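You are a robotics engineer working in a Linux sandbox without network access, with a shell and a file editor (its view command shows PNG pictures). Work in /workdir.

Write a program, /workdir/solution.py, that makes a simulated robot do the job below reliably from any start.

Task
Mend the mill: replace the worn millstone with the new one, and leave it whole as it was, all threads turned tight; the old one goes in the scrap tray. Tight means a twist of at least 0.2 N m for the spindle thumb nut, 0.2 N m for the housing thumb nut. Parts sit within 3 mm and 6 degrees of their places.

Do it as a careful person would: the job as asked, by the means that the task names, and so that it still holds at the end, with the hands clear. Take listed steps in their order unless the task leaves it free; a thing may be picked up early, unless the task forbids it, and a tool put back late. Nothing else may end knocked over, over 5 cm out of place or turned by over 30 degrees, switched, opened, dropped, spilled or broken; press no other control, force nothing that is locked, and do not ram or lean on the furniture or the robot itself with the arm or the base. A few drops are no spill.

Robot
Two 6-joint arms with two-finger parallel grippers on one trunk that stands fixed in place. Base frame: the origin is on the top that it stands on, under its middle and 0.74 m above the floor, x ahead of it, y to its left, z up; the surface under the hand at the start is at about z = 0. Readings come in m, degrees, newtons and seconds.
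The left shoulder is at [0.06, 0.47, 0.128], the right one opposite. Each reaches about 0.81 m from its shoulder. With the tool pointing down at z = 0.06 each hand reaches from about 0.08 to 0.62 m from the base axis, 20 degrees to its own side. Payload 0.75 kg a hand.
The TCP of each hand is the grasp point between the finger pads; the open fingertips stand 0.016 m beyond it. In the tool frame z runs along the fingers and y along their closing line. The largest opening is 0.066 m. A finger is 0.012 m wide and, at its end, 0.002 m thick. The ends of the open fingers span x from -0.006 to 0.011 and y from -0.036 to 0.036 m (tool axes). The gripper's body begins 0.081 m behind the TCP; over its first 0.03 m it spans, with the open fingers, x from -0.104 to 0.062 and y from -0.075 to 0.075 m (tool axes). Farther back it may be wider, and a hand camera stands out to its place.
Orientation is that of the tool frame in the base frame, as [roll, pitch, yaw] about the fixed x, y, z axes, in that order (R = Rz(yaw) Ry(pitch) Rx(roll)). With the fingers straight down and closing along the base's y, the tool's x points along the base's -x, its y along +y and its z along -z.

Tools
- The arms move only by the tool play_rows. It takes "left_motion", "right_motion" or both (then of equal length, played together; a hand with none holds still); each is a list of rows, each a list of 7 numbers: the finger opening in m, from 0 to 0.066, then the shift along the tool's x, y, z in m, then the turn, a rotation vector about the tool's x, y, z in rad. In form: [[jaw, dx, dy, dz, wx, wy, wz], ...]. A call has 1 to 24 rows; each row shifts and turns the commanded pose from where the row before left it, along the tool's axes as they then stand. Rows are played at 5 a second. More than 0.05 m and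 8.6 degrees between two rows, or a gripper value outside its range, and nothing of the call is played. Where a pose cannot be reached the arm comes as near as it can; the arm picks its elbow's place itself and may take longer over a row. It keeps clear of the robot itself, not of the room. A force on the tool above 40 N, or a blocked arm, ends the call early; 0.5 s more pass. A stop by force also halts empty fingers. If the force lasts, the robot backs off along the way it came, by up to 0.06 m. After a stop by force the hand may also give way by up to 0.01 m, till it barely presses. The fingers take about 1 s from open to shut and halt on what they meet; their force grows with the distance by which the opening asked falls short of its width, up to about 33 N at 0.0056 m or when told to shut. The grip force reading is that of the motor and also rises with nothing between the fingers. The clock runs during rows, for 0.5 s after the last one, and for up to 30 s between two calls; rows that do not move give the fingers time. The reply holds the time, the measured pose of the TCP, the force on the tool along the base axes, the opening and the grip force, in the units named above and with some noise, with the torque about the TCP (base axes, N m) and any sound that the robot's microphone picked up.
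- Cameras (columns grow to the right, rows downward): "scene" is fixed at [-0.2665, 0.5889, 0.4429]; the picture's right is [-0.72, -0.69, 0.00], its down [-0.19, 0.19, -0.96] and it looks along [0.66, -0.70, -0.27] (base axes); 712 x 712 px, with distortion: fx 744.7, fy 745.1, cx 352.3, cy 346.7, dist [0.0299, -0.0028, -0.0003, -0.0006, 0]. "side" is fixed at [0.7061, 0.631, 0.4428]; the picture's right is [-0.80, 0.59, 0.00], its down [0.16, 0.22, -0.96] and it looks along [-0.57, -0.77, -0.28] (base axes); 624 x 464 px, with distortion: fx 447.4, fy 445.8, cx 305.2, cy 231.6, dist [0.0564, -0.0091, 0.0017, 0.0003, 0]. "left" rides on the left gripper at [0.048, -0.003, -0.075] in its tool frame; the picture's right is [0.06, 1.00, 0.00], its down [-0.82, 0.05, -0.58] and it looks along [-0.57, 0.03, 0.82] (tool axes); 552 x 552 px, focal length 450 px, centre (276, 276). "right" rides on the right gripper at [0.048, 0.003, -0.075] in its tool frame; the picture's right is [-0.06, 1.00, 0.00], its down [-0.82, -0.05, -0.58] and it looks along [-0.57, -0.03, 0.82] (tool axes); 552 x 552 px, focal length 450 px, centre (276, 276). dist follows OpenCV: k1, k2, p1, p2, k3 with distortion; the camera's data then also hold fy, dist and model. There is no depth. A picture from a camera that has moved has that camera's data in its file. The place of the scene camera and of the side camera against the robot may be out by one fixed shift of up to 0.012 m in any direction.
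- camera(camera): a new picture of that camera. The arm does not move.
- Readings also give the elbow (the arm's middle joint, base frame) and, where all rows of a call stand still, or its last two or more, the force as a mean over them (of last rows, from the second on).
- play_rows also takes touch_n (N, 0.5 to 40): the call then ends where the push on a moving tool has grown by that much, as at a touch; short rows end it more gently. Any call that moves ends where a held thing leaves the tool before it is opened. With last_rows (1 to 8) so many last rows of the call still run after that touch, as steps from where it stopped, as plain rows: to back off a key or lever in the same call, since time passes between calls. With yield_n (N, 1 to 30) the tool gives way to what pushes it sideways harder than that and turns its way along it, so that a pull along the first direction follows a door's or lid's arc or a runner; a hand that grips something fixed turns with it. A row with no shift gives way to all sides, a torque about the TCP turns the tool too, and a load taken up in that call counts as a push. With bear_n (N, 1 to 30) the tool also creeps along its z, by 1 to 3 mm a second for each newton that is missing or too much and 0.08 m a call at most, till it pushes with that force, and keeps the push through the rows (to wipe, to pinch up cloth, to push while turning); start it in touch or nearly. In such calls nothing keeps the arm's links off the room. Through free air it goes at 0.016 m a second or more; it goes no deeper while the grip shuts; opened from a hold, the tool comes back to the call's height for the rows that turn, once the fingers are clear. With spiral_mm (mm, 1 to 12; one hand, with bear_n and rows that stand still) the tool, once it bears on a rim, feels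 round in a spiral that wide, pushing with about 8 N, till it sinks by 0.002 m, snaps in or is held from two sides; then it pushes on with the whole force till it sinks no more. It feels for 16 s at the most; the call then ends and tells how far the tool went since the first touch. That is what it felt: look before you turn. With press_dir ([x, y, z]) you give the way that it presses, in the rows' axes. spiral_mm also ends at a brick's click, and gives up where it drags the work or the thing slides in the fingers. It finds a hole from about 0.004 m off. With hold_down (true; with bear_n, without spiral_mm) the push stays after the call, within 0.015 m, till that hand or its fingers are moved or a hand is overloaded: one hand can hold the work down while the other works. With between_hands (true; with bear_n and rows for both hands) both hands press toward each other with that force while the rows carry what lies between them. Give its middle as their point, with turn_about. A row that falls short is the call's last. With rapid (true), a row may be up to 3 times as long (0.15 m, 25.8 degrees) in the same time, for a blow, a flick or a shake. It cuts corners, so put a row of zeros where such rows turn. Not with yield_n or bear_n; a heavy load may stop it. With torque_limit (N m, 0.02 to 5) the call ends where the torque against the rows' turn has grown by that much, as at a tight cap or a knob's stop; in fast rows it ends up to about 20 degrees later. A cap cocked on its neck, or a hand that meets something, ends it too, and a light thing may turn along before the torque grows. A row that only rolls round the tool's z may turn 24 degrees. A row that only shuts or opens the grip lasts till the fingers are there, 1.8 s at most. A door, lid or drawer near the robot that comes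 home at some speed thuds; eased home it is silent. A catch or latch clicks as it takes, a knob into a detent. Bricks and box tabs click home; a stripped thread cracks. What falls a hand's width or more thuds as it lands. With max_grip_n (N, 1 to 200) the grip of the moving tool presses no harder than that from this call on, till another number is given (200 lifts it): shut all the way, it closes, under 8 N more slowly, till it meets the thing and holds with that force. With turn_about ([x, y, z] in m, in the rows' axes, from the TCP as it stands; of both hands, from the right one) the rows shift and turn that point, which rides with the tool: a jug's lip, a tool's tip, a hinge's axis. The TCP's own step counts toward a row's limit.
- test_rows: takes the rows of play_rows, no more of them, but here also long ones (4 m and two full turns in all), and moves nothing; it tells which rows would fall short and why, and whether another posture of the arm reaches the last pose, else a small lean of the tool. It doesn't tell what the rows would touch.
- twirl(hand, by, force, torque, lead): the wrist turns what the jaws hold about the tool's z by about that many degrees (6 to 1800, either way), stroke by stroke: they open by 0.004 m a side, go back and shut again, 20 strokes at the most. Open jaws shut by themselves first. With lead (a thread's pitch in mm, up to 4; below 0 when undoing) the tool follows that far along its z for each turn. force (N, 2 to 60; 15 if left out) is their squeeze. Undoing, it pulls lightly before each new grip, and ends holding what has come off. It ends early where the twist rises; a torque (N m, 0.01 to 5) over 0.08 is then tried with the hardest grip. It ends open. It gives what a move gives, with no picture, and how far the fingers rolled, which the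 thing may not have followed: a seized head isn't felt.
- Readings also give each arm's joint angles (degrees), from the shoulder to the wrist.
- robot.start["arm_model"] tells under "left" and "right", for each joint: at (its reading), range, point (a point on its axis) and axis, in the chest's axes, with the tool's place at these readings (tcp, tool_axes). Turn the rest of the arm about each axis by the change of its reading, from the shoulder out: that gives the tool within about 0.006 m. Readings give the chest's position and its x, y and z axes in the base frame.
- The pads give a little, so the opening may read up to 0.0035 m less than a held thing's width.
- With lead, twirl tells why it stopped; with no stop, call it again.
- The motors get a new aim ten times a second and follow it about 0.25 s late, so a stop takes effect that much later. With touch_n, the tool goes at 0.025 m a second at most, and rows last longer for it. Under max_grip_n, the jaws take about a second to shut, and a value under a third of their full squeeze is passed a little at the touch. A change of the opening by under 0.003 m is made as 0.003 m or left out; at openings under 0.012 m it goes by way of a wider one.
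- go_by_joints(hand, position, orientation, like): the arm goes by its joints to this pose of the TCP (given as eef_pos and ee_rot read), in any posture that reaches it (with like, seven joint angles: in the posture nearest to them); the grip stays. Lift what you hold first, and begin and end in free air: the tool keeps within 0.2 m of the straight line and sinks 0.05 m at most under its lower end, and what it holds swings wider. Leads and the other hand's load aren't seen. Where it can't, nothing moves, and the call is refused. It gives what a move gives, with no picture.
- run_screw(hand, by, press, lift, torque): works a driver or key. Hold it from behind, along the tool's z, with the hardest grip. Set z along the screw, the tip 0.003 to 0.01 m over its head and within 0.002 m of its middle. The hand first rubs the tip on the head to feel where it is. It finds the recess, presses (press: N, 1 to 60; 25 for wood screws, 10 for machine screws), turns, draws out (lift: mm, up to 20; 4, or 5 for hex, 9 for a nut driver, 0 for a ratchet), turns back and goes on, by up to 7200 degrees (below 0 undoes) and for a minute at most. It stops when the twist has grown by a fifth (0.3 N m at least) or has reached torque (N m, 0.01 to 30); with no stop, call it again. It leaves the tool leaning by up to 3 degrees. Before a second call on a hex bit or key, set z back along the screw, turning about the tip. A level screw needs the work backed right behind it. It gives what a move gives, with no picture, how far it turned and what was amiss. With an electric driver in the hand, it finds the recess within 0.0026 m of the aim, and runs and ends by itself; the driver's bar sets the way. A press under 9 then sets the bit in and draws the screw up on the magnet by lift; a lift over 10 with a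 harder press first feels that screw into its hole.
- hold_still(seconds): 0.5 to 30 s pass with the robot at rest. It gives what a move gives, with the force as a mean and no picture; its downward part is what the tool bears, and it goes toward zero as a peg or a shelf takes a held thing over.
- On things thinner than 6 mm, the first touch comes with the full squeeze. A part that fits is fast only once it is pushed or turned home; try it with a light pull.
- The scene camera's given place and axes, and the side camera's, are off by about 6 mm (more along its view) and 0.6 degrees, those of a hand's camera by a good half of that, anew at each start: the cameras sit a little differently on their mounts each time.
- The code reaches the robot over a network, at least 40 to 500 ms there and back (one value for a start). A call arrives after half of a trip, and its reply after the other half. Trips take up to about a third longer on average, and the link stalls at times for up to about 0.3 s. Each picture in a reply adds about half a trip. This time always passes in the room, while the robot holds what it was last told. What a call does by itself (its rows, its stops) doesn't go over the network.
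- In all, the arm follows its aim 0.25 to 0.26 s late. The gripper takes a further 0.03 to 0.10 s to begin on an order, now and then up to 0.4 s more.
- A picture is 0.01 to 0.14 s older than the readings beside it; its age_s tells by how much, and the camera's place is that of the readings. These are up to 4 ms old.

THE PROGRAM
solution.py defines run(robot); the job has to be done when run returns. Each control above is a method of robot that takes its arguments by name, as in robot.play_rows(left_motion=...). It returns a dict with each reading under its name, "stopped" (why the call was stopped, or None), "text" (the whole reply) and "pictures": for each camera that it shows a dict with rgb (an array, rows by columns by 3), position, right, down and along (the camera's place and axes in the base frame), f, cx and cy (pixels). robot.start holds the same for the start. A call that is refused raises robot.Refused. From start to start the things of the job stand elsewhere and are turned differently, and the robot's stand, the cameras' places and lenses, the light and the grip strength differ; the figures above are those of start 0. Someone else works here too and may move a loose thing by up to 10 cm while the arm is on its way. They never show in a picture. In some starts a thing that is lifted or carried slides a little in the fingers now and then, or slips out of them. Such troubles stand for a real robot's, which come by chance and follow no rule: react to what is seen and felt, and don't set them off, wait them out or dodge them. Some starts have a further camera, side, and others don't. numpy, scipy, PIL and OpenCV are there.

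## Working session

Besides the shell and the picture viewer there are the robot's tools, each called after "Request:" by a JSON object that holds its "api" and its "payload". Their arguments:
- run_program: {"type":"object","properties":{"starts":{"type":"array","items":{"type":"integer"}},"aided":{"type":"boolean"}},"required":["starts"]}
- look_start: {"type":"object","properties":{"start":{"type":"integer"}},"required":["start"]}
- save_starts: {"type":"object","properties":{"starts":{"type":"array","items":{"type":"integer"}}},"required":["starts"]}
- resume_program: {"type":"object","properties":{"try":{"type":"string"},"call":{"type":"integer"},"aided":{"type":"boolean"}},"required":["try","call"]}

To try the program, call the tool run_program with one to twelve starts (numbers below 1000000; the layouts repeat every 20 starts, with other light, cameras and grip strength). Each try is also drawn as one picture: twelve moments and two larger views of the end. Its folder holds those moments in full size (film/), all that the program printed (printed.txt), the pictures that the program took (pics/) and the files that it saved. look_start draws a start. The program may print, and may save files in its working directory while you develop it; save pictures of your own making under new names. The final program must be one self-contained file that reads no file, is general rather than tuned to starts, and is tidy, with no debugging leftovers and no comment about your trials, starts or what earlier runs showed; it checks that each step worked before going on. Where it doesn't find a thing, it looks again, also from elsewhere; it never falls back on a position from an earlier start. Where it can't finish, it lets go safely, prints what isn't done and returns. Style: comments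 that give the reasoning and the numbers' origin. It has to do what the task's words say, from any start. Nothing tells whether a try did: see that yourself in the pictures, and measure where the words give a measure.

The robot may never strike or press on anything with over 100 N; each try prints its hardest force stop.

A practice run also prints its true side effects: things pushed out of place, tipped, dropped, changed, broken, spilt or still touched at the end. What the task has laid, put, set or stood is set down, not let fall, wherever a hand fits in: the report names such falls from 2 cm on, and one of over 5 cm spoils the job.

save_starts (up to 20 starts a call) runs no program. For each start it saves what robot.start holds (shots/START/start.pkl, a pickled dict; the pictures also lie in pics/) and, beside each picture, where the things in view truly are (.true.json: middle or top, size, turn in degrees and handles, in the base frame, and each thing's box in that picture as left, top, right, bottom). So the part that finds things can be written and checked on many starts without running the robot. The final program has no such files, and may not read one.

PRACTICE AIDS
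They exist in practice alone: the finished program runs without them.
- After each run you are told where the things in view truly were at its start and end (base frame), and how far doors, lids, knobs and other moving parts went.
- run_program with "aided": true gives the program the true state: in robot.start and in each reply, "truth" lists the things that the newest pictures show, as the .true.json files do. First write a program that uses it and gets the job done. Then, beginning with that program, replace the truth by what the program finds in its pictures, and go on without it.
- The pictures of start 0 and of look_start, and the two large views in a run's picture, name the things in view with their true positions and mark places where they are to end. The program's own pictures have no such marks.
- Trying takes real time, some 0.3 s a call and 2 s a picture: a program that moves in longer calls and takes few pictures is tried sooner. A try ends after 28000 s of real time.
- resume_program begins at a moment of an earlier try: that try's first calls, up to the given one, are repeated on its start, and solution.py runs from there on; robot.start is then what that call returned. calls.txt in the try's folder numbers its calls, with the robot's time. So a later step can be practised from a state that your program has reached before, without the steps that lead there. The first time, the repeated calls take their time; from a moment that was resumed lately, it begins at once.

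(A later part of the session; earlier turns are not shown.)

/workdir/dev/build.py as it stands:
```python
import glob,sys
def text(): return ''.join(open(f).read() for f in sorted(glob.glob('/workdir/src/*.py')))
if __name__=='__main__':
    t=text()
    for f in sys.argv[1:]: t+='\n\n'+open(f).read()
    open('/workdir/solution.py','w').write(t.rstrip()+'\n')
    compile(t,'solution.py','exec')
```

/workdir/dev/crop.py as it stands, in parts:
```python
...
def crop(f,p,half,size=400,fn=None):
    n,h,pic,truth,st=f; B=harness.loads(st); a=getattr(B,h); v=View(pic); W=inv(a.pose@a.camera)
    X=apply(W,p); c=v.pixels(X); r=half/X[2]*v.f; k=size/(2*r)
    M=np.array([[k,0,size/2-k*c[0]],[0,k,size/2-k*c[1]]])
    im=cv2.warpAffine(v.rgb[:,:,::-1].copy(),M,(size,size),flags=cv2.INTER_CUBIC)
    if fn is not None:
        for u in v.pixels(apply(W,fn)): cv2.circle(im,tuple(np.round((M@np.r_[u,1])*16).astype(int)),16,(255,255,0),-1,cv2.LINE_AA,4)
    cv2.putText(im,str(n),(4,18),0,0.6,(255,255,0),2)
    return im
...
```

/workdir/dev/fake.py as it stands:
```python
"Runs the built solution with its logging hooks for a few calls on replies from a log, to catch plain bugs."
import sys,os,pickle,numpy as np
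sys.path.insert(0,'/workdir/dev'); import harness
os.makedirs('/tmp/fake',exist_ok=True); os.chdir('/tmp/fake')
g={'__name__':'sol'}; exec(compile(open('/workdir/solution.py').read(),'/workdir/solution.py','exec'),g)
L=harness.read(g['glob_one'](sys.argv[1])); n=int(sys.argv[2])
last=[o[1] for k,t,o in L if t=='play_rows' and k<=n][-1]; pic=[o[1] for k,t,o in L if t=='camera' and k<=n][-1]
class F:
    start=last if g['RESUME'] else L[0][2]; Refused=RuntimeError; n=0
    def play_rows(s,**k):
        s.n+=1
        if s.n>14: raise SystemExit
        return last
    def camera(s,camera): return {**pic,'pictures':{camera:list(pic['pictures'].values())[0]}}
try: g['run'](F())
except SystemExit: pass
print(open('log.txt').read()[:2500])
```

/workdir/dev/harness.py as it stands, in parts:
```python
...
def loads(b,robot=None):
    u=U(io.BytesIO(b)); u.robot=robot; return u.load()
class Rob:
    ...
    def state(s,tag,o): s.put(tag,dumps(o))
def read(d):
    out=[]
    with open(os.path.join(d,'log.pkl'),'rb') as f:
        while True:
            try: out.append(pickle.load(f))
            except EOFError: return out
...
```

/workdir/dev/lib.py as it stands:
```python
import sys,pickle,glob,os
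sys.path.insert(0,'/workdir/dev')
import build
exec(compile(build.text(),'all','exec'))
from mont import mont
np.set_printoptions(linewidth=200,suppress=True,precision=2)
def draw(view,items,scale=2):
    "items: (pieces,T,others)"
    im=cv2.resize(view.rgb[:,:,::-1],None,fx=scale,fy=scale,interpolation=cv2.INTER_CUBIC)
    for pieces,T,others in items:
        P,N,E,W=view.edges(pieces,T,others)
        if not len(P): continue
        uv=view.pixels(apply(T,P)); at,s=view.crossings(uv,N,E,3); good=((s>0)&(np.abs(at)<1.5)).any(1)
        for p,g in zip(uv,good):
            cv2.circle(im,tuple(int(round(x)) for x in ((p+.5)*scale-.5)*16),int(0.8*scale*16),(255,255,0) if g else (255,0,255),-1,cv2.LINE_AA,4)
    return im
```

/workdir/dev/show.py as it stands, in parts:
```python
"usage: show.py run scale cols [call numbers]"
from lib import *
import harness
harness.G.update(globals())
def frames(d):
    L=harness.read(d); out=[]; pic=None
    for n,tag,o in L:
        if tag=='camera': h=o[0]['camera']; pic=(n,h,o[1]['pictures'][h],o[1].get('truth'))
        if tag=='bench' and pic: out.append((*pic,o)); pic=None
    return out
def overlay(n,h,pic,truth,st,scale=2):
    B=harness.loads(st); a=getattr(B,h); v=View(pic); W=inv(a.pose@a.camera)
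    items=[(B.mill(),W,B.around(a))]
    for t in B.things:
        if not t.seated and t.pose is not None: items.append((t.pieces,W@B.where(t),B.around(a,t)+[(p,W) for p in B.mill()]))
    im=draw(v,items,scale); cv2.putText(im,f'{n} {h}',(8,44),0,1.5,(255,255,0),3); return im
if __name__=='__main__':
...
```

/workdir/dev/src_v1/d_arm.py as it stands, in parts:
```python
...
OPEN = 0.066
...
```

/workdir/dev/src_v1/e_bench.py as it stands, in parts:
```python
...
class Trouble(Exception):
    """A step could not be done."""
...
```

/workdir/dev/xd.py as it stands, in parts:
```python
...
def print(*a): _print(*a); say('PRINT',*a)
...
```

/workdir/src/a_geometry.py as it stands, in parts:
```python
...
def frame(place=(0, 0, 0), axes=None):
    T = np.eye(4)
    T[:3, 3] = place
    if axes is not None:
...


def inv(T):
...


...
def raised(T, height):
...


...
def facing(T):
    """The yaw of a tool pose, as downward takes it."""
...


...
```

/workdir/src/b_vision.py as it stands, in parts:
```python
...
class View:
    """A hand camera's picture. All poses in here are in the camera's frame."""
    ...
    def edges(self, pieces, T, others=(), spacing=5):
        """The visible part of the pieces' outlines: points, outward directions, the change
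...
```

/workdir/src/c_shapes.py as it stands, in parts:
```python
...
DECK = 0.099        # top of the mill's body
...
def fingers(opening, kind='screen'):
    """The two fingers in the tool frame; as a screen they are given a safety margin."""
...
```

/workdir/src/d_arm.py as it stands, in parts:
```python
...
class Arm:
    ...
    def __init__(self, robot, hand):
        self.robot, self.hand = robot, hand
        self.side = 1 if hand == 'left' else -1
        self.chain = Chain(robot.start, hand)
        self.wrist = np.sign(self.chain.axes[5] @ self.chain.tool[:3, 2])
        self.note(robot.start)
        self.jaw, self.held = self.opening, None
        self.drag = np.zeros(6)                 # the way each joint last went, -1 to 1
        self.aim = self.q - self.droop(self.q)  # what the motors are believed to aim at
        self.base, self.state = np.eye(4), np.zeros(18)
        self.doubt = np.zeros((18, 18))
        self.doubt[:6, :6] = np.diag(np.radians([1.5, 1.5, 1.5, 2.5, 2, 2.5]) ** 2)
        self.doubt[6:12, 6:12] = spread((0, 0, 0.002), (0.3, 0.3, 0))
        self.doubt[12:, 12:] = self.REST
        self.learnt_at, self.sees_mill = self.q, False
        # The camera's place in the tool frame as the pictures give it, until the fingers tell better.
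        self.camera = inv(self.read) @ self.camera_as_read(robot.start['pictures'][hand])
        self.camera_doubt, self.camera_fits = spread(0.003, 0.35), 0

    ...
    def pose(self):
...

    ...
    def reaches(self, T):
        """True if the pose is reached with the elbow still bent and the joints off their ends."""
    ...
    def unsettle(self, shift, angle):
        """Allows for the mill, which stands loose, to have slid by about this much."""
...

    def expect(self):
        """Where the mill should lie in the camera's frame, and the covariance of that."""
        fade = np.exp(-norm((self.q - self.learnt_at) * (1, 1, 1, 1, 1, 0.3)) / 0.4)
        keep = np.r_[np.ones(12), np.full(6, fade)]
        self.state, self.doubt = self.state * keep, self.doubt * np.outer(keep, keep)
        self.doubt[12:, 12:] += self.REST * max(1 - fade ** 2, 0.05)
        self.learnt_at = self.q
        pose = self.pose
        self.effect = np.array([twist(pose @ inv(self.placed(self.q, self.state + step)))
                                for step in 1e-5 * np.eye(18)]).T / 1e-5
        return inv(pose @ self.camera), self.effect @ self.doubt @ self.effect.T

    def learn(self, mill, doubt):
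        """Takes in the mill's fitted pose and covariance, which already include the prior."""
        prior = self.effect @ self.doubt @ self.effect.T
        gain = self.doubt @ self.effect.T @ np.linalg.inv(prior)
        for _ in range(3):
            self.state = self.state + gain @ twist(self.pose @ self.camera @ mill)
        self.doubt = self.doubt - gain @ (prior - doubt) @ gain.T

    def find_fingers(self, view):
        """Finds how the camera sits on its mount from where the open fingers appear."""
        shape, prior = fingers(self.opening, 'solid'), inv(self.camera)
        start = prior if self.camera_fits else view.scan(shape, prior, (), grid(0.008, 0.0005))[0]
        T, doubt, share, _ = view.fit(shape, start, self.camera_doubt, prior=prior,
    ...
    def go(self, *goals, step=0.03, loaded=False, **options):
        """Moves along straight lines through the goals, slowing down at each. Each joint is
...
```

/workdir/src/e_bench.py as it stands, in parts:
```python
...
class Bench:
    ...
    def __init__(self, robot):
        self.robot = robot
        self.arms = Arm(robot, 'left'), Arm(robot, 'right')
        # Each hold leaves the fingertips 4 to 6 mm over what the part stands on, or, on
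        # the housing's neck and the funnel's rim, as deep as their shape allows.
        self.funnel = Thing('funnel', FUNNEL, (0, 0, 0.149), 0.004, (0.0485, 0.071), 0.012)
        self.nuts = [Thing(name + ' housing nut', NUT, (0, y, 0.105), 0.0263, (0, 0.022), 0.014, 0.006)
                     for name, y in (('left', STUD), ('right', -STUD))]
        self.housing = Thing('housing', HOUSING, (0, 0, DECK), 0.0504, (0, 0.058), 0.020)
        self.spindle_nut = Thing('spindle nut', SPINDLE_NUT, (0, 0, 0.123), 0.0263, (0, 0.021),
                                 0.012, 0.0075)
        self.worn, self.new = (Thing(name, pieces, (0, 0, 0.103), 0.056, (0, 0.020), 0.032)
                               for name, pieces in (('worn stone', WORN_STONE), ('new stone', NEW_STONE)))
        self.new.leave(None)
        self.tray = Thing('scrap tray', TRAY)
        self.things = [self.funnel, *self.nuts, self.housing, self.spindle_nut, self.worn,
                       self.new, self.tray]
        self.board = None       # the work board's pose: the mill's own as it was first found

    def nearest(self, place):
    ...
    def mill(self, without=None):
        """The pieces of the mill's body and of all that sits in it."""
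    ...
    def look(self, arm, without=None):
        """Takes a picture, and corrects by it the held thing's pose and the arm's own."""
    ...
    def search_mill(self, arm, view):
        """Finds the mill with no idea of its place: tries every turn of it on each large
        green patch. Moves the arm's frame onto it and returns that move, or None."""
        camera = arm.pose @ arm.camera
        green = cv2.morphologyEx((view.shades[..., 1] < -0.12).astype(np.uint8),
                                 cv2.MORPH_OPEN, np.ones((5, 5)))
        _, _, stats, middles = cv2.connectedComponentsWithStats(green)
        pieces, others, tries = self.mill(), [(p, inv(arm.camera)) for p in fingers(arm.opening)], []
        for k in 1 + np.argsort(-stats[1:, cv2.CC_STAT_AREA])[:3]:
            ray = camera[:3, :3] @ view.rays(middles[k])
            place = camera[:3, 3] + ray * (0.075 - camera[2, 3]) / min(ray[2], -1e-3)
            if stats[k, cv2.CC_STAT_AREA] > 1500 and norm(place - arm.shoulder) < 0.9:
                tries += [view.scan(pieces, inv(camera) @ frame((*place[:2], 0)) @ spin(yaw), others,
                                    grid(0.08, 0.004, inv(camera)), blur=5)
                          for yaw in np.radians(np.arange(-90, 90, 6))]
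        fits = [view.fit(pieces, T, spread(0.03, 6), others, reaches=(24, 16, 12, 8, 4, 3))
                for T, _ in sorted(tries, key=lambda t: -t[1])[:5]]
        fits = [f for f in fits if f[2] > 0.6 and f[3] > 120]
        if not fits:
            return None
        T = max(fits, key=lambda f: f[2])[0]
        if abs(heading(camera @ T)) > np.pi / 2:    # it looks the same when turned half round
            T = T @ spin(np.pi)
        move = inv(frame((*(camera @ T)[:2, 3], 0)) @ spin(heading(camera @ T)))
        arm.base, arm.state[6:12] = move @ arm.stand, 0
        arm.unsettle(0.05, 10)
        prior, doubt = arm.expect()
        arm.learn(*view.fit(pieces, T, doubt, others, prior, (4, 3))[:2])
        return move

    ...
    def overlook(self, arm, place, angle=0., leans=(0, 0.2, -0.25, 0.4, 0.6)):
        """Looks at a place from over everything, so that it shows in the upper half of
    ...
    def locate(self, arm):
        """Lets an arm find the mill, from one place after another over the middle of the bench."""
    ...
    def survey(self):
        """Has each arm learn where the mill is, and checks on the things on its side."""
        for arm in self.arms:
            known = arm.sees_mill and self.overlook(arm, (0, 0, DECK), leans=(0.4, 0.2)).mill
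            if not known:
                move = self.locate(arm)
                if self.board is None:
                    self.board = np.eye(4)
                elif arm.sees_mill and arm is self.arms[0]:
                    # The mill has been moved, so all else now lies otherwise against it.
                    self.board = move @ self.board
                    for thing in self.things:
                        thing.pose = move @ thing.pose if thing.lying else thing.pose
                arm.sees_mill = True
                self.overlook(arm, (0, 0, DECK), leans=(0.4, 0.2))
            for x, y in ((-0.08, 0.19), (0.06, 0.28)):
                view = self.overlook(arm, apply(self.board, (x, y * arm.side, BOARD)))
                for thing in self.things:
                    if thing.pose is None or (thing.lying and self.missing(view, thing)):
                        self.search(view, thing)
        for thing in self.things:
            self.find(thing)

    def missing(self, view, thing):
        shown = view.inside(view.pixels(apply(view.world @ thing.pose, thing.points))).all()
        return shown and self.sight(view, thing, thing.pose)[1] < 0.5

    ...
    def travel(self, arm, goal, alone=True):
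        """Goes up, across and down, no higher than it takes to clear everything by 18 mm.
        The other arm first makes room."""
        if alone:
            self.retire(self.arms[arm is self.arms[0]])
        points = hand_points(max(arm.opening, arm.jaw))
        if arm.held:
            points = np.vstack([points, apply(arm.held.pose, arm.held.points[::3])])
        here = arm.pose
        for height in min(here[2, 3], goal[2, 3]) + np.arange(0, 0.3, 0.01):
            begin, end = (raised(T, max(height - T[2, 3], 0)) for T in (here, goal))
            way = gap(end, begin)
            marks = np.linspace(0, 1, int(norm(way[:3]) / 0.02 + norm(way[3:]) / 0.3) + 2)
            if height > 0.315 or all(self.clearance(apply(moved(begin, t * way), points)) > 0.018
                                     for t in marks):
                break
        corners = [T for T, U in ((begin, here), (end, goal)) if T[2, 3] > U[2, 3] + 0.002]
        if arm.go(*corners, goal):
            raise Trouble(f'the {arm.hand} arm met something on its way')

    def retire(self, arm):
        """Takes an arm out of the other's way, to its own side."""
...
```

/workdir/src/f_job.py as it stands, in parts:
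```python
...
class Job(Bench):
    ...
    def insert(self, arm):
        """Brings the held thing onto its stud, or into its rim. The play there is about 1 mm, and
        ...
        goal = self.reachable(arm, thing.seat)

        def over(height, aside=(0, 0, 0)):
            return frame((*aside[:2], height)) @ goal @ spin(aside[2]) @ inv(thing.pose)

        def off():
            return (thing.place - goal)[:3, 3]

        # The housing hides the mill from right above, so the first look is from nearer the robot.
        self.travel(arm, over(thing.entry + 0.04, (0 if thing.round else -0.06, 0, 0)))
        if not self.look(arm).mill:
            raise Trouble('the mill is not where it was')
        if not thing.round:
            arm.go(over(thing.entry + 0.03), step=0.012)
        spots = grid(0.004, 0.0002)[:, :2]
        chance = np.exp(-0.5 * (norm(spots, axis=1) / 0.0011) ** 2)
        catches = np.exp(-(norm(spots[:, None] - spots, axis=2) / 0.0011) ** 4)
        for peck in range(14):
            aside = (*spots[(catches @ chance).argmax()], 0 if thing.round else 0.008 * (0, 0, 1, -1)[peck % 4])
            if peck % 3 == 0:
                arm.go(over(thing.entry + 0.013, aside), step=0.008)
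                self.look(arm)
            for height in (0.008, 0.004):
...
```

```bash
cd /workdir; sed -n '25,40p;70,78p;195,210p;261,300p' runs/010_start29/log.txt | cut -c1-260; sed -n 33p runs/010_start29/log.txt
```

```text
[17 33s r49] STEP 1 take_off ['funnel']
[17 33s r49] choose funnel left -58 0
[18 36s r52] go r [ -32. -508.  258.] err [-1.2  1.7  2.2  0.3 -0.1  0.6] F [4.7, 2.0, 3.1] 0.066   
[19 41s r56] go l [-41. -26. 277.] err [ 4.1  2.6 -0.7  0.5  0.2  0.7] F [-5.5, 12.2, -7.0] 0.034   
[20 41s r58] look l True 0.76 207 [ 0.3 -0.3  1.1 -0.   0.   0. ]
[21 43s r60] go l [-41. -26. 247.] err [ 1.6 -1.3 -3.5  0.2 -0.  -0.2] F [8.3, -13.7, 5.1] 0.02   
[22 43s r61] look l True 0.62 189 [-0.2 -0.2 -0.3  0.   0.   0. ]
[23 45s r63] go l [-41. -26. 242.] err [-0.9 -0.2 -1.  -0.1  0.3  0.2] F [2.5, -5.2, -0.3] 0.02   
[24 46s r64] play_rows {'touch_n': 12} | stopped in row 3 (left hand): the force on the tool changed by as much as was asked; the commanded pose now lies on the row's line, as far along as the tool got
[24 46s r64] go l [-41. -26. 220.] err [-0.9 -0.6 17.8 -0.1  0.4  0.2] F [-0.6, -0.7, -0.8] 0.02 T  stopped in row 3 (left hand): the force on the tool changed 
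[25 48s r65] play_rows {'touch_n': 12} | stopped in row 2 (left hand): the force on the tool changed by as much as was asked; the commanded pose now lies on the row's line, as far along as the tool got
[25 48s r65] go l [-41. -26. 220.] err [-1.   0.5 16.7 -0.1  0.2  0.1] F [-5.2, 9.7, -5.4] 0.02 T  stopped in row 2 (left hand): the force on the tool changed 
[25 48s r65] PRINT Trouble: the fingers met something at the funnel.
[26 49s r66] grip l 0.032 0.032 0.1 [ 0.2 -1.  -0.1 -0.2 -0.1 -0. ]
[27 51s r68] go l [-42. -26. 282.] err [ 0.8 -1.1 -2.2  0.3  0.1 -0.1] F [-4.9, 11.8, -8.8] 0.032   
[28 53s r70] go l [-73. 109. 260.] err [-0.8 -1.2  0.6 -0.3  0.   0. ] F [2.0, -6.6, 2.7] 0.032   
[53 97s r138] go l [100. 331. 130.] err [ 0.2 -0.1 -0.8 -0.1 -0.1 -0.3] F [-0.4, 0.1, 2.9] 0.0025   
[54 97s r139] look l False 0.0 0 [ 0.   0.1  0.1  0.  -0.  -0. ] funnel 0.56 [ 0.  -0.4 -1.   0.4 -0.4  0.2] at [100.6 379.4  59.2] tilt [-0.5  0.6] [([0.414, 0.445, 0.094], -32.0, 1)]
[55 100s r142] go l [101. 331. 111.] err [ 0.3  2.4 -0.6  0.4  0.4  0.1] F [-2.8, 1.0, 0.5] 0.0025   
[56 103s r149] go l [101. 331.  80.] err [ 0.7 -1.6  3.6 -0.3 -0.3  0.2] F [0.4, -0.1, 6.1] 0.0025 T  
[57 105s r153] grip l 0.02 0.0195 0.1 [-0.3 -0.5 -0.  -0.2  0.1  0.1]
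[58 107s r155] go l [101. 329. 129.] err [-1.  -1.1  3.  -0.2 -0.1  0.1] F [0.7, 0.1, -4.3] 0.0195   
[59 107s r156] look l False 0.0 0 [ 0.  0.  0.  0. -0. -0.]
[59 107s r156] sight funnel [100.6 379.3  13.8] 56.2 0.79 [([0.415, 0.444, 0.05], -31.0, 0)]
[59 107s r156] STEP 2 take_off ['left housing nut']
[167 399s r744] roll l -165 -> -164.7 [ -0.    0.5 148.8] F [2.0, -3.4, -0.2] M -0.05 0.0255 33.0 
[168 401s r749] go l [ -0.   1. 154.] err [ 0.2 -0.5 -0.8 -0.  -0.   0.4] F [0.9, -1.0, -4.3] 0.0255 L  
[169 402s r751] go l [  0.   0. 160.] err [ 0.3 -0.9 -0.1 -0.2 -0.2  0.3] F [0.4, -0.1, -4.7] 0.0255 L vs seat [ 0.7 -1.4 18.6] 
[170 404s r753] go l [  0.   0. 166.] err [ 0.3 -0.8  2.  -0.2 -0.2  0. ] F [3.0, -5.9, -1.1] 0.0255 L vs seat [ 0.7 -1.3 26.2] 
[171 406s r756] roll l 0 -> -0.9 [ -0.4  -0.2 168.5] F [1.3, -3.3, -1.5] M 0.07 0.0255 33.2 
[172 412s r764] go l [-50. 320.  77.] err [-1.7 -2.1 -0.6 -0.2  0.1  0.2] F [-1.4, -1.3, 3.2] 0.0255   
[173 412s r764] look l False 0.0 0 [ 0.1 -0.1  0.5  0.1 -0.1 -0. ] spindle nut 0.63 [ 0.3 -0.1  0.1  0.3  0.   0. ] at [-51.9 317.7  58.7] tilt [0.2 0.4] [([0.263, 0.382, 0.067], -74.0, 0)]
[174 413s r767] go l [-49. 320.  60.] err [-0.7  1.6 -0.9  0.2 -0.1  0.3] F [0.5, 2.0, 2.7] 0.0255   
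[175 417s r774] play_rows {'touch_n': 12} | stopped in row 13 (left hand): the force on the tool changed by as much as was asked; the commanded pose now lies on the row's line, as far along as the tool got
[175 417s r774] go l [-49. 320.  29.] err [ 0.3 -0.7  3.1 -0.2  0.1  0.4] F [2.4, -1.4, 1.5] 0.0255 T  stopped in row 13 (left hand): the force on the tool changed
[176 419s r779] play_rows {'touch_n': 12} | stopped in row 4 (left hand): the force on the tool changed by as much as was asked; the commanded pose now lies on the row's line, as far along as the tool got
[176 419s r779] go l [-49. 320.  29.] err [ 0.2 -0.8  3.  -0.2  0.  -0.5] F [-0.5, -1.1, 1.6] 0.0255 T  stopped in row 4 (left hand): the force on the tool changed 
[177 420s r781] grip l 0.042300000000000004 0.0425 0.1 [-0.5  0.7  0.2  0.2  0.1 -0.1]
[178 422s r783] go l [-49. 320.  78.] err [-0.8 -0.2  0.4  0.  -0.1  0. ] F [0.5, -0.3, -4.8] 0.0425   
[179 422s r784] look l False 0.0 0 [ 0. -0.  0.  0. -0. -0.]
[179 422s r784] sight spindle nut [-49.5 319.6  13.9] -133.0 0.88 [([0.265, 0.384, 0.023], -74.0, 0)]
[220 498s r897] STEP 8 put_on ['spindle nut']
[220 498s r897] choose spindle nut left -23 0
[221 502s r901] go l [-50. 320.  88.] err [-0.5 -1.2  0.9 -0.2 -0.2 -0. ] F [0.2, -1.0, 3.1] 0.0568   
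[222 502s r902] look l False 0.0 0 [-0.  -0.1  0.1 -0.   0.1  0.1]
[222 502s r902] sight spindle nut [-50.2 319.3  14. ] -132.2 0.88 [([0.265, 0.384, 0.023], -74.0, 0)]
[223 505s r905] go l [-50. 319.  58.] err [-0.1  0.5  0.5 -0.1 -0.2 -0. ] F [-0.5, -1.7, 2.9] 0.0428   
[224 505s r906] look l False 0.0 0 [-0. -0.  0. -0.  0.  0.]
[224 505s r906] sight spindle nut [-43.  323.8  14. ] -132.2 0.0 [([0.314, 0.37, 0.023], -74.0, 0)]
[224 505s r906] PRINT Trouble: the spindle nut is not where it was.
[225 506s r907] grip l 0.0548 0.0548 0.1 [-0.4  0.5 -1.6  0.3  0.3 -0.1]
[226 508s r909] go l [-51. 320. 102.] err [-0.3  1.   1.4  0.2 -0.1  0.2] F [0.5, 1.2, -4.3] 0.0548   
[227 509s r910] grip r 0.066 0.066 0.1 [ 0.  -0.1  0.2  0.  -0.1 -0. ]
[228 511s r911] go r [ -34. -507.  265.] err [ 0.7 -0.4 -3.6 -0.2  0.5  0.2] F [-4.1, 0.7, -4.6] 0.066   
[229 514s r914] go l [-74. 109. 260.] err [ 1.5 -0.5 -0.3  0.2 -0.1  0.2] F [-2.8, 4.3, -4.1] 0.0548   
[230 514s r915] look l True 0.91 233 [ 0.4 -0.4 -0.6 -0.  -0.  -0.1]
[231 517s r917] go l [-133.  245.  260.] err [-1.1 -0.2  1.3 -0.4 -0.1 -0.4] F [1.0, -3.5, 2.1] 0.0548   
[232 517s r918] look l True 0.87 207 [-0.3  0.3  0.5  0.2  0.1 -0. ]
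[232 517s r918] sight housing [ 55.5 193.1  13.1] 40.8 0.9 [([0.368, 0.258, 0.045], -49.0, 0)]
[232 517s r919] search spindle nut [  -1.   305.4   14.  -132.3    0. ] [([0.314, 0.37, 0.023], -74.0, 0)]
[232 517s r919] sight worn stone [  71.8 -228.3   18.3] -21.8 0.92 [([0.386, -0.164, 0.028], -111.0, 0)]
[232 517s r919] sight scrap tray [  71.8 -232.8   15.1] 2.6 0.0 [([0.386, -0.165, 0.028], -90.0, 0)]
[232 517s r920] search scrap tray [  70.8 -230.6   15.4   -0.4    0. ] [([0.386, -0.165, 0.028], -90.0, 0)]
[233 521s r923] go l [-13. 302. 260.] err [ 0.3 -1.4 -1.5 -0.   0.2 -0. ] F [-4.4, 1.0, -3.4] 0.0548   
[234 521s r923] look l False 0.0 0 [ 0.1 -0.   0.1 -0.1 -0.1  0.1]
[234 521s r923] sight funnel [100.3 379.1  13.1] 55.2 0.89 [([0.415, 0.444, 0.05], -31.0, 0)]
[234 521s r923] sight housing [ 54.2 192.9  13.3] 41.4 1.0 [([0.368, 0.258, 0.045], -49.0, 0)]
[234 521s r924] sight spindle nut [ -0.8 305.4  14. ] -132.2 0.76 [([0.314, 0.37, 0.023], -74.0, 0)]
[235 523s r925] go l [-23. 376. 259.] err [-2.3  0.1  1.1  0.3 -0.3 -0.3] F [5.0, -1.6, 3.0] 0.0548   
[236 527s r929] go r [ -62. -112.  260.] err [ 2.4 -1.1  3.3  0.5 -0.2 -0.4] F [-2.8, -7.6, -3.9] 0.066   
[237 527s r930] look r True 0.76 197 [-0.5  0.3 -0.3 -0.1  0.1  0. ]
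[238 530s r933] go r [-121. -252.  260.] err [-0.9 -1.   0.6  0.3 -0.1  0.1] F [2.4, 6.6, 3.1] 0.066   
[239 530s r934] look r True 0.89 207 [ 0.5 -0.1  0.3  0.1 -0.1 -0. ]
[239 530s r934] sight left housing nut [-33.3 387.6  14.6] -119.9 0.84 [([0.283, 0.455, 0.024], -62.0, 0), ([0.447, -0.324, 0.024], -148.0, 0)]
[239 530s r934] sight housing [ 54.4 196.8  13.6] 43.0 0.77 [([0.368, 0.258, 0.045], -49.0, 0)]
[239 530s r934] sight spindle nut [  1.3 315.9  13.9] -132.3 0.0 [([0.314, 0.37, 0.023], -74.0, 0)]
[239 530s r935] search spindle nut [  -1.1  305.6   14.  -132.3    0. ] [([0.314, 0.37, 0.023], -74.0, 0)]
[239 530s r935] sight worn stone [  71.1 -229.    18.2] -21.5 0.0 [([0.386, -0.164, 0.028], -111.0, 0)]
[239 530s r935] search worn stone [  71.3 -230.    18.2  -21.6    0. ] [([0.386, -0.164, 0.028], -111.0, 0)]
[240 534s r938] go r [  -2. -320.  260.] err [-0.5  1.  -0.8 -0.4  0.3  0.3] F [-4.4, -4.0, -3.8] 0.066   
[241 534s r939] look r False 0.0 0 [-0. -0. -0.  0.  0.  0.]
[24 46s r64] play_rows {'touch_n': 12} | stopped in row 3 (left hand): the force on the tool changed by as much as was asked; the commanded pose now lies on the row's line, as far along as the tool got
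```

```bash
cd /workdir/dev; sed -i 's/a=getattr(B,h)/a=B.arms[h=="right"]/; s/B.where(t)/t.place/' show.py crop.py; python3 show.py 010_start29 0.6 4 175 179 222 224 227 229 231 329; python3 - <<'E'
import sys; sys.path.insert(0,'/workdir/dev')
from show import *
print([ (f[0],f[1]) for f in frames('/workdir/runs/010_start29')])
E
```

```text
[(2, 'left'), (4, 'left'), (6, 'left'), (8, 'left'), (11, 'right'), (13, 'right'), (15, 'right'), (17, 'right'), (20, 'left'), (22, 'left'), (29, 'left'), (31, 'left'), (33, 'left'), (36, 'right'), (38, 'right'), (40, 'right'), (43, 'left'), (45, 'left'), (51, 'left'), (54, 'left'), (59, 'left'), (61, 'left'), (63, 'left'), (87, 'left'), (93, 'left'), (95, 'right'), (97, 'right'), (120, 'right'), (125, 'right'), (128, 'left'), (130, 'left'), (136, 'left'), (138, 'left'), (143, 'left'), (145, 'left'), (147, 'left'), (173, 'left'), (179, 'left'), (182, 'right'), (184, 'right'), (190, 'right'), (192, 'right'), (197, 'right'), (200, 'left'), (202, 'left'), (208, 'left'), (210, 'left'), (212, 'left'), (217, 'left'), (220, 'left'), (222, 'left'), (224, 'left'), (230, 'left'), (232, 'left'), (234, 'left'), (237, 'right'), (239, 'right'), (241, 'right'), (244, 'left'), (246, 'left'), (252, 'left'), (254, 'left'), (256, 'left'), (263, 'left'), (317, 'left'), (319, 'left'), (321, 'left'), (327, 'left'), (329, 'left'), (331, 'left'), (333, 'left'), (335, 'left'), (337, 'left'), (339, 'left'), (341, 'left'), (343, 'left'), (345, 'left'), (347, 'left'), (349, 'left'), (351, 'left'), (353, 'left'), (355, 'left'), (357, 'left'), (359, 'left'), (361, 'left'), (363, 'left'), (365, 'left'), (367, 'left'), (369, 'left'), (371, 'left'), (373, 'left'), (375, 'left'), (377, 'left'), (379, 'left'), (381, 'left'), (383, 'left'), (385, 'left'), (387, 'left'),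 (389, 'left'), (391, 'left'), (393, 'left'), (395, 'left'), (397, 'left'), (399, 'left'), (401, 'left'), (406, 'left')]
```

```bash
cd /workdir/dev; cat x4.py; python3 show.py 010_start22 0.45 4 111 268 270 282 298 302 422 424
```

```text
def upright(a,xy,z): return downward((*xy,z),facing(a.pose))
def screw(B,a,t,key):
    xy=t.seat[:2,3]
    B.release(a); t.pose=raised(t.seat,t.rest); z=t.seat[2,3]+t.rest+t.hold[1]-0.002
    for k in range(9):
        a.roll(-165,jaw=0.036)
        if k==0 or norm(a.pose[:2,3]-xy)>0.0025: a.go(upright(a,xy,z if k==0 else a.pose[2,3]),step=0.01)
        if k==0: a.grip(0); a.go(raised(a.pose,-0.002),loaded=True)
        s=a.roll(165,jaw=0,torque_limit=0.25,step=23.9)
        B.picture(a); say('truth',tr(key),tr('base'))
        if s: break
    for lim in (0.3,0.45):
        a.roll(-60,jaw=0.036); s=a.roll(0,jaw=0,step=3,torque_limit=lim); B.picture(a); say('truth',tr(key),tr('base'))
    a.roll(0,jaw=0.04); t.seated=True; t.pose=t.seat; a.go(raised(a.pose,0.04)); B.look(a)
def run(robot):
    R=begin(robot)
    try:
        B=restore('008',208,R); a=B.left; o=B.right
        B.new.pose=frame((-0.136,0.126,BOARD)); B.tray.pose=frame((0.071,-0.229,BOARD))
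        t=B.new; B.pick(a,t,a.bearing(t.pose[:3,3])); B.insert(a); B.release(a); t.seated=True; t.pose=t.seat; a.go(raised(a.pose,0.05)); B.look(a); say(tr('new'))
        t=B.spindle_nut; B.pick(a,t,a.bearing(t.pose[:3,3])); B.insert(a); B.look(a); screw(B,a,t,'spindle')
        t=B.housing; B.pick(a,t,heading(t.pose)-np.pi); t.pose=t.taken=t.pose@spin(np.pi); B.insert(a); B.release(a); t.seated=True; t.pose=t.seat; a.go(raised(a.pose,0.05)); B.look(a); say(tr('stone h'))
        t=B.nuts[0]; B.pick(a,t,a.bearing(t.pose[:3,3])); B.insert(a); B.look(a); screw(B,a,t,'housing th')
        t=B.funnel; B.pick(a,t,a.bearing(t.pose[:3,3])); B.insert(a); B.release(a); t.seated=True; t.pose=t.seat; a.go(raised(a.pose,0.05)); B.look(a); say(tr('funnel'))
    except Exception: traceback.print_exc()
```

View /workdir/dev/m.png

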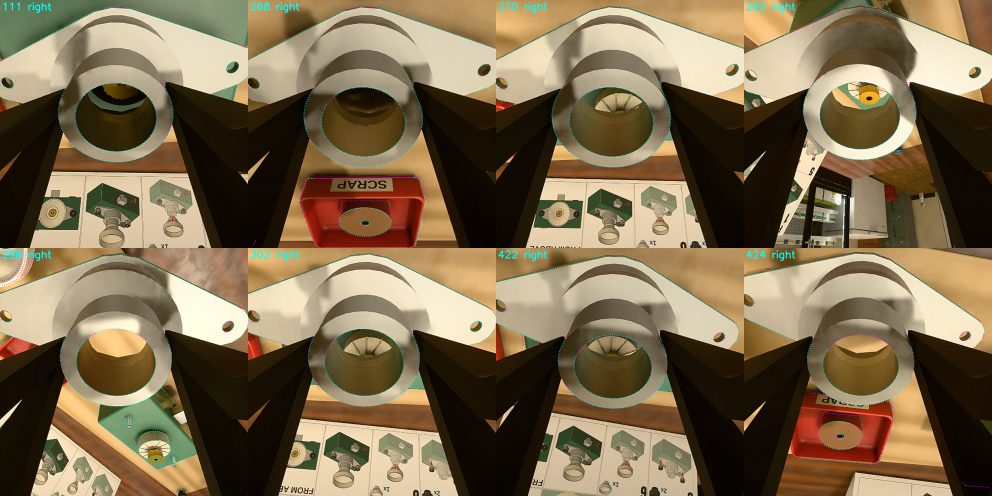

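```bash
cd /workdir/dev; cat > t16.py <<'E'
from show import *
for run,n in (('010_start22',270),('010_start29',329),('010_start35',274)):
    F={f[0]:f for f in frames('/workdir/runs/'+run)}
    _,h,pic,_,st=F[n]; B=harness.loads(st); a=B.arms[h=='right']; v=View(pic); t=a.held
    print(run,h,np.degrees(facing(a.pose)))
    for up in (0.03,0.05,0.08):
        row=[]
        for back in (0,-0.03,-0.06,-0.1,-0.12,-0.14,-0.16,-0.18,-0.2,0.03,0.06,0.1):
            tool=frame((back,0,t.entry+up))@t.seat@inv(t.pose)
            W=inv(tool@a.camera); others=[(p,inv(a.camera)) for p in fingers(a.opening)]+[(p,inv(a.camera)@t.pose) for p in t.pieces]
            row.append((back,len(v.edges(B.mill(),W,others)[0]),int(a.reaches(tool))))
        print(up,row)
E
python3 t16.py
```

```text
010_start22 right 0.2524848774620164
0.03 [(0, 29, 1), (-0.03, 99, 1), (-0.06, 8, 1), (-0.1, 81, 1), (-0.12, 136, 1), (-0.14, 161, 1), (-0.16, 183, 1), (-0.18, 201, 1), (-0.2, 206, 1), (0.03, 94, 1), (0.06, 42, 0), (0.1, 0, 0)]
0.05 [(0, 40, 1), (-0.03, 93, 1), (-0.06, 0, 1), (-0.1, 25, 1), (-0.12, 87, 1), (-0.14, 129, 1), (-0.16, 153, 1), (-0.18, 180, 1), (-0.2, 197, 1), (0.03, 92, 1), (0.06, 50, 0), (0.1, 0, 0)]
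0.08 [(0, 35, 1), (-0.03, 84, 1), (-0.06, 0, 1), (-0.1, 5, 1), (-0.12, 19, 1), (-0.14, 44, 1), (-0.16, 104, 1), (-0.18, 146, 1), (-0.2, 171, 1), (0.03, 75, 0), (0.06, 45, 0), (0.1, 0, 0)]
010_start29 left 0.1742407862068093
0.03 [(0, 21, 1), (-0.03, 93, 1), (-0.06, 8, 1), (-0.1, 68, 1), (-0.12, 133, 1), (-0.14, 168, 1), (-0.16, 198, 1), (-0.18, 214, 1), (-0.2, 214, 1), (0.03, 68, 1), (0.06, 26, 1), (0.1, 0, 0)]
0.05 [(0, 37, 1), (-0.03, 89, 1), (-0.06, 0, 1), (-0.1, 22, 1), (-0.12, 71, 1), (-0.14, 137, 1), (-0.16, 166, 1), (-0.18, 191, 1), (-0.2, 206, 1), (0.03, 75, 1), (0.06, 41, 1), (0.1, 0, 0)]
0.08 [(0, 30, 1), (-0.03, 67, 1), (-0.06, 0, 1), (-0.1, 5, 1), (-0.12, 18, 1), (-0.14, 40, 1), (-0.16, 105, 1), (-0.18, 145, 1), (-0.2, 168, 1), (0.03, 58, 1), (0.06, 35, 0), (0.1, 0, 0)]
010_start35 right -0.6655059465972814
0.03 [(0, 28, 1), (-0.03, 93, 1), (-0.06, 10, 1), (-0.1, 86, 1), (-0.12, 135, 1), (-0.14, 167, 1), (-0.16, 194, 1), (-0.18, 209, 1), (-0.2, 209, 1), (0.03, 65, 1), (0.06, 28, 0), (0.1, 0, 0)]
0.05 [(0, 33, 1), (-0.03, 75, 1), (-0.06, 1, 1), (-0.1, 31, 1), (-0.12, 93, 1), (-0.14, 134, 1), (-0.16, 167, 1), (-0.18, 191, 1), (-0.2, 199, 1), (0.03, 66, 0), (0.06, 34, 0), (0.1, 0, 0)]
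0.08 [(0, 28, 0), (-0.03, 54, 1), (-0.06, 0, 1), (-0.1, 8, 1), (-0.12, 22, 1), (-0.14, 68, 1), (-0.16, 130, 1), (-0.18, 155, 1), (-0.2, 176, 1), (0.03, 50, 0), (0.06, 29, 0), (0.1, 0, 0)]
```

```bash
cd /workdir; python3 - <<'E'
import re
def sub(f,a,b):
    s=open(f).read(); assert s.count(a)==1,(f,a,s.count(a)); open(f,'w').write(s.replace(a,b))
sub('src/d_arm.py',"self.jaw, self.held = self.opening, None","self.jaw, self.held = OPEN, None")
sub('src/f_job.py','''        for _ in range(3):
            before = arm.pose[2, 3]
            stopped = arm.go(goal, step=0.003, loaded=True, touch_n=12)
            # The joints' friction can feign a touch; after a true one it gets no farther.
            if not stopped or arm.pose[2, 3] > before - 0.002:
                break
        return (arm.pose - goal)[2, 3]
''','''        unsure = arm.go(goal, step=0.003, loaded=True, touch_n=12)
        left = (arm.pose - goal)[2, 3]
        # The joints' friction can feign a touch. Short steps tell: after a true one it gets no farther.
        while unsure and left > 0.001:
            arm.go(raised(goal, max(left - 0.007, 0)), step=0.003, loaded=True)
            before, left = left, (arm.pose - goal)[2, 3]
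            unsure = before - left > 0.0025
        return left
''')
sub('src/f_job.py','''        # The housing hides the mill from right above, so the first look is from nearer the robot.
        self.travel(arm, over(thing.entry + 0.04, (0 if thing.round else -0.06, 0, 0)))
        if not self.look(arm).mill:
            raise Trouble('the mill is not where it was')
        if not thing.round:
            arm.go(over(thing.entry + 0.03), step=0.012)
''','''        # The housing hides the mill from right above. From 0.15 m nearer the robot the mill shows
        # between the fingers, and from 0.03 m its near edge shows beside the housing.
        self.travel(arm, over(thing.entry + 0.036, (0 if thing.round else -0.15, 0, 0)))
        if not self.look(arm).mill:
            raise Trouble('the mill is not where it was')
        if not thing.round:
            arm.go(over(thing.entry + 0.036, (-0.03, 0, 0)))
            self.look(arm)
            arm.go(over(thing.entry + 0.033), step=0.012)
''')
sub('src/e_bench.py','''        for arm in self.arms:
            known = arm.sees_mill and self.overlook(arm, (0, 0, DECK), leans=(0.4, 0.2)).mill
            if not known:
                move = self.locate(arm)
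                if self.board is None:
                    self.board = np.eye(4)
                elif arm.sees_mill and arm is self.arms[0]:
                    # The mill has been moved, so all else now lies otherwise against it.
                    self.board = move @ self.board
                    for thing in self.things:
                        thing.pose = move @ thing.pose if thing.lying else thing.pose
                arm.sees_mill = True
                self.overlook(arm, (0, 0, DECK), leans=(0.4, 0.2))
            for x, y in ((-0.08, 0.19), (0.06, 0.28)):
''','''        for arm in self.arms:
            if arm.held:
                continue
            if not (arm.sees_mill and self.overlook(arm, (0, 0, DECK), leans=(0.4, 0.2)).mill):
                move = self.locate(arm)
                if arm.sees_mill:
                    self.follow(move, self.other(arm))
                arm.sees_mill = True
                self.overlook(arm, (0, 0, DECK), leans=(0.4, 0.2))
            for x, y in ((-0.08, 0.19), (0.06, 0.28)):
''')
sub('src/e_bench.py','''    def missing(self, view, thing):''','''    def follow(self, move, arm):
        """The mill has been moved, so all else now lies otherwise against it."""
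        arm.rebase(move, 0.003, 1)
        self.board = move @ self.board
        for thing in self.things:
            thing.last = move @ thing.last
            if thing.lying:
                thing.pose = move @ thing.pose

    def missing(self, view, thing):''')
sub('src/e_bench.py','''        arm.base, arm.state[6:12] = move @ arm.stand, 0
        arm.unsettle(0.05, 10)
''','''        arm.rebase(move, 0.05, 10)
''')
sub('src/d_arm.py','''    def expect(self):''','''    def rebase(self, move, shift, angle):
        """Moves the robot against the mill, by a move that is known to about this much."""
        self.base, self.state[6:12] = move @ self.stand, 0
        self.unsettle(shift, angle)

    def expect(self):''')
sub('src/e_bench.py','''        self.board = None       # the work board's pose: the mill's own as it was first found
''','''        self.board = np.eye(4)      # the work board's pose: the mill's own as it was first found

    def other(self, arm):
        return self.arms[arm is self.arms[0]]
''')
sub('src/e_bench.py',"self.retire(self.arms[arm is self.arms[0]])","self.retire(self.other(arm))")
E
cd dev; cat mock.py; timeout 500 python3 mock.py 0 2 21 | tail -20
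```

```text
"Ideal kinematics, crude contacts and all-knowing eyes: catches bugs in planning and flow. usage: mock.py starts"
from lib import *
import json,time
FRICTION[:]=0; SOFTNESS[:]=0
class World:
    Refused=RuntimeError
    def __init__(s,n,seed=None):
        s.start=pickle.load(open(f'/workdir/shots/{n}/start.pkl','rb')); th={}
        for f in glob.glob(f'/workdir/shots/{n}/pics/*.true.json'):
            d=json.load(open(f))
            for t in (d if isinstance(d,list) else d.get('things',[])): th[t['name']]=t
        tray=[v for k,v in th.items() if 'tray' in k][0]['centre']; s.M=frame((0.315,tray[1]+0.23,0))
        s.T=Bench(s); T=s.T; T.board=np.eye(4); T.new.leave(inv(s.M)@frame((*th['new millstone']['centre'][:2],BOARD))); T.tray.leave(frame((0.07,-0.23,BOARD)))
        for a in T.arms: a.base=inv(s.M); a.cmd=a.read; a.thing=None
        s.turns={t.name:6. for t in T.things if t.rest}; s.calls=0; s.t=0; s.worst=1; s.rng=np.random.default_rng(seed); s.slip=0
    def camera(s,camera): s.calls+=1
    def play_rows(s,torque_limit=None,touch_n=None,**k):
        (key,rows),=k.items(); a=s.T.arms[key[0]=='r']; s.calls+=1; s.t+=0.7+0.2*len(rows); stopped=None; M=0; assert len(rows)<=24
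        for r in rows:
            assert norm(r[1:4])<=0.05 and (norm(r[4:])<=0.15 or (norm(r[1:6])==0 and abs(r[6])<=0.4189)),r
            a.cmd=a.cmd@nudge(np.array(r[1:])); q=a.chain.inverse(a.cmd,a.q); a.q=q
            assert np.abs(gap(a.chain.forward(q)[0],a.cmd)).max()<1e-3 and (q>a.chain.limits[:,0]).all() and (q<a.chain.limits[:,1]).all(),('reach',np.degrees(q))
            t=a.thing; P=a.pose
            if t and r[0]>t.width:
                t.leave(P@t.pose); a.thing=None
                if t.seat is not None and norm((t.pose-t.seat)[:3,3])<0.01 : t.seated=True; t.pose=t.seat
                t=None
            if not t:
                a.opening=r[0]
                for u in s.T.things[:-1]:
                    if u.holder is None and r[0]<u.width and abs(norm((P-u.pose)[:2,3])-u.hold[0])<0.004 and abs(P[2,3]-u.pose[2,3]-u.hold[1])<0.009:
                        z=raised(u.pose,u.rest*(1-s.turns[u.name]/6)) if u.rest and u.seated else u.pose
                        a.thing=t=u; a.opening=u.width-0.001; u.pose=inv(P)@z; u.holder=a; u.seated=False
            if t:
                p=(P@t.pose)[:3,3]; on=norm(p[:2]-t.seat[:2,3])<0.003; low=t.seat[2,3]+t.rest if on else s.T.level(p); dz=max(0,low-p[2])
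                if t.rest and on and (s.turns[t.name]>0 or p[2]<low+0.001):
                    s.turns[t.name]=max(0,s.turns[t.name]+r[6]/2/np.pi); M=max(0,s.turns[t.name]-6)*20
                    if s.turns[t.name]>0: dz=t.seat[2,3]+t.rest*(1-s.turns[t.name]/6)-p[2]; dz=0 if abs(r[6])>0.01 else dz
                    if abs(r[6])>0.01: t.pose=inv(P)@raised(t.seat,t.rest*(1-s.turns[t.name]/6)); dz=0
                    if torque_limit and M>torque_limit: stopped='torque'; s.turns[t.name]=6
                a.q=a.chain.inverse(raised(a.cmd,dz),q)
            pts=apply(a.pose,hand_points(a.opening)); c=min(s.T.clearance(pts,t or (s.T.funnel if abs(norm((a.pose-s.T.funnel.place)[:2,3])-0.0485)<0.004 else None)),pts[:,2].min()-BOARD)
            if t and not on and p[2]>low+0.03: c=min(c,s.T.clearance(apply(t.place,t.points)))
            if c<0.0005 and c<s.worst: s.worst=c; print('   close',round(c*1e3,1),a.hand,a.pose[:3,3],t and t.name)
            if t and not on and p[2]>low+0.03 and s.rng.random()<s.slip:
                x=p[:2]+s.rng.normal(0,0.03,2); U=frame((*x,s.T.level(x)))@spin(s.rng.uniform(-3,3))
                if s.T.clearance(apply(raised(U,0.002),t.points))>0.001: t.leave(U); a.thing=None; a.opening=0; stopped='the held thing left the tool'
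            if stopped: break
        F=a.chain.forward(a.q)[0]; h=a.hand; j=np.zeros(7); j[JOINTS]=np.degrees(a.q)
        if stopped: a.cmd=F
        return {h+'_eef_pos':F[:3,3],h+'_ee_rot':Rotation.from_matrix(F[:3,:3]).as_euler('xyz',degrees=True),h+'_joint angles':j,h+'_opening':a.opening,h+'_moment':np.array([0,0,M]),'stopped':stopped}
def true(B,t): return B.robot.T.things[B.things.index(t)]
class V:
    f=450;centre=np.array([276,276]);size=np.array([552,552]);pixels=View.pixels;inside=View.inside
def picture(B,a): B.robot.camera(a.hand); return V()
def search_mill(B,a,v):
    m=inv(B.robot.M)@inv(a.stand); a.base=inv(B.robot.M); return m
def sight(B,v,t,g,reach=0): u=true(B,t); return (u.pose.copy(),0.9) if norm((u.place-g)[:3,3])<0.012 else (g,0)
def search(B,v,t):
    u=true(B,t)
    if v.inside(v.pixels(apply(v.world@u.pose,u.points))).all(): t.leave(u.pose.copy())
def sight_held(B,a,v): a.held.pose=true(B,a.held).pose; return 0.9
Bench.picture=picture; Bench.search_mill=search_mill; Bench.sight_mill=lambda *a:True; Bench.sight=sight; Bench.search=search; Bench.sight_held=sight_held; Job.sits=lambda B,a,t: true(B,t).seated
_fp=Job.free_place; _cg=Job.choose_grip; LOG=[]
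def fp(B,a): g=_fp(B,a); LOG.append(f'{a.held.name[:9]}@{g[0,3]:.2f},{g[1,3]:.2f}'+('' if a.held.round else f'/{np.degrees(heading(g)):.0f}')); return g
def cg(B,t,g):
    r=_cg(B,t,g); off=np.degrees(wrap(r[1]-(r[0].bearing(t.pose[:3,3]) if t.round else heading(t.pose))))
    if r[2] or abs(off)>1: LOG.append(f'[{t.name} {r[0].hand[0]} {off:.0f} {r[2]}]')
    return r
_st=Job.stroke
def st(B,a,n,*x,**k):
    try: return _st(B,a,n,*x,**k)
    except Trouble: print(a.pose,true(B,n).place,B.robot.turns); raise
Job.stroke=st
Job.free_place=fp; Job.choose_grip=cg
if __name__=='__main__':
  for x in sys.argv[1:]:
    n=int(x); W=World(n%20,n); t0=time.time(); LOG.clear(); W.slip=0.01*(n>=20)
    run(W); print(n,W.calls,round(W.t),round(time.time()-t0),[t.name for t in W.T.things if not t.seated],{k:round(v,2) for k,v in W.turns.items()},*LOG)
The mill is mended.
0 395 762 22 ['worn stone', 'scrap tray'] {'left housing nut': 6.02, 'right housing nut': 6.02, 'spindle nut': 6.02} funnel@0.10,0.38 left hous@-0.03,0.39 right hou@0.13,-0.39 housing@-0.00,0.19/-90 spindle n@-0.05,0.32 [worn stone r 0 0.3]
   close 0.0 left [0.13 0.39 0.03] None
   close -1.7 right [ 0.07 -0.35  0.03] None
The mill is mended.
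2 393 758 21 ['worn stone', 'scrap tray'] {'left housing nut': 6.02, 'right housing nut': 6.02, 'spindle nut': 6.02} [funnel r -25 0] funnel@-0.04,-0.38 left hous@0.13,0.39 right hou@0.13,-0.39 housing@-0.09,-0.21/0 spindle n@0.07,-0.35 [new stone l 0 0.15]
Trouble: the funnel slipped out of the fingers.
   close 0.0 left [-0.03  0.39  0.03] None
   close 0.0 right [ 0.13 -0.39  0.03] None
   close -1.7 left [0.01 0.33 0.03] None
Trouble: the worn stone slipped out of the fingers.
Trouble: the new stone slipped out of the fingers.
   close -2.1 left [-0.18  0.17  0.03] None
   close -4.8 left [-0.18  0.17  0.03] None
   close -7.4 left [-0.18  0.17  0.02] None
   close -8.9 left [-0.18  0.17  0.02] None
   close -9.7 left [-0.18  0.17  0.02] None
   close -10.0 left [-0.18  0.17  0.02] None
The mill is mended.
21 467 866 24 ['worn stone', 'scrap tray'] {'left housing nut': 6.02, 'right housing nut': 6.02, 'spindle nut': 6.02} funnel@0.10,0.38 left hous@-0.03,0.39 right hou@0.13,-0.39 housing@0.03,0.19/-90 spindle n@0.01,0.33 [worn stone r 0 0.3] [worn stone r 0 0.15]
```

```bash
cd /workdir; python3 dev/build.py dev/xd.py && cd dev && python3 fake.py 005 2 | tail -3
```

```text
[22 3s r8] go r [-37.  67. 260.] err [-39.6  74.9  69.8   0.4   2.2   3.6] F [-2.2, -0.2, -1.8] 0.066   
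[23 3s r8] look r True 0.76 342 [ 0. -0. -0.  0.  0. -0.]
[23 3s r8] sea
```

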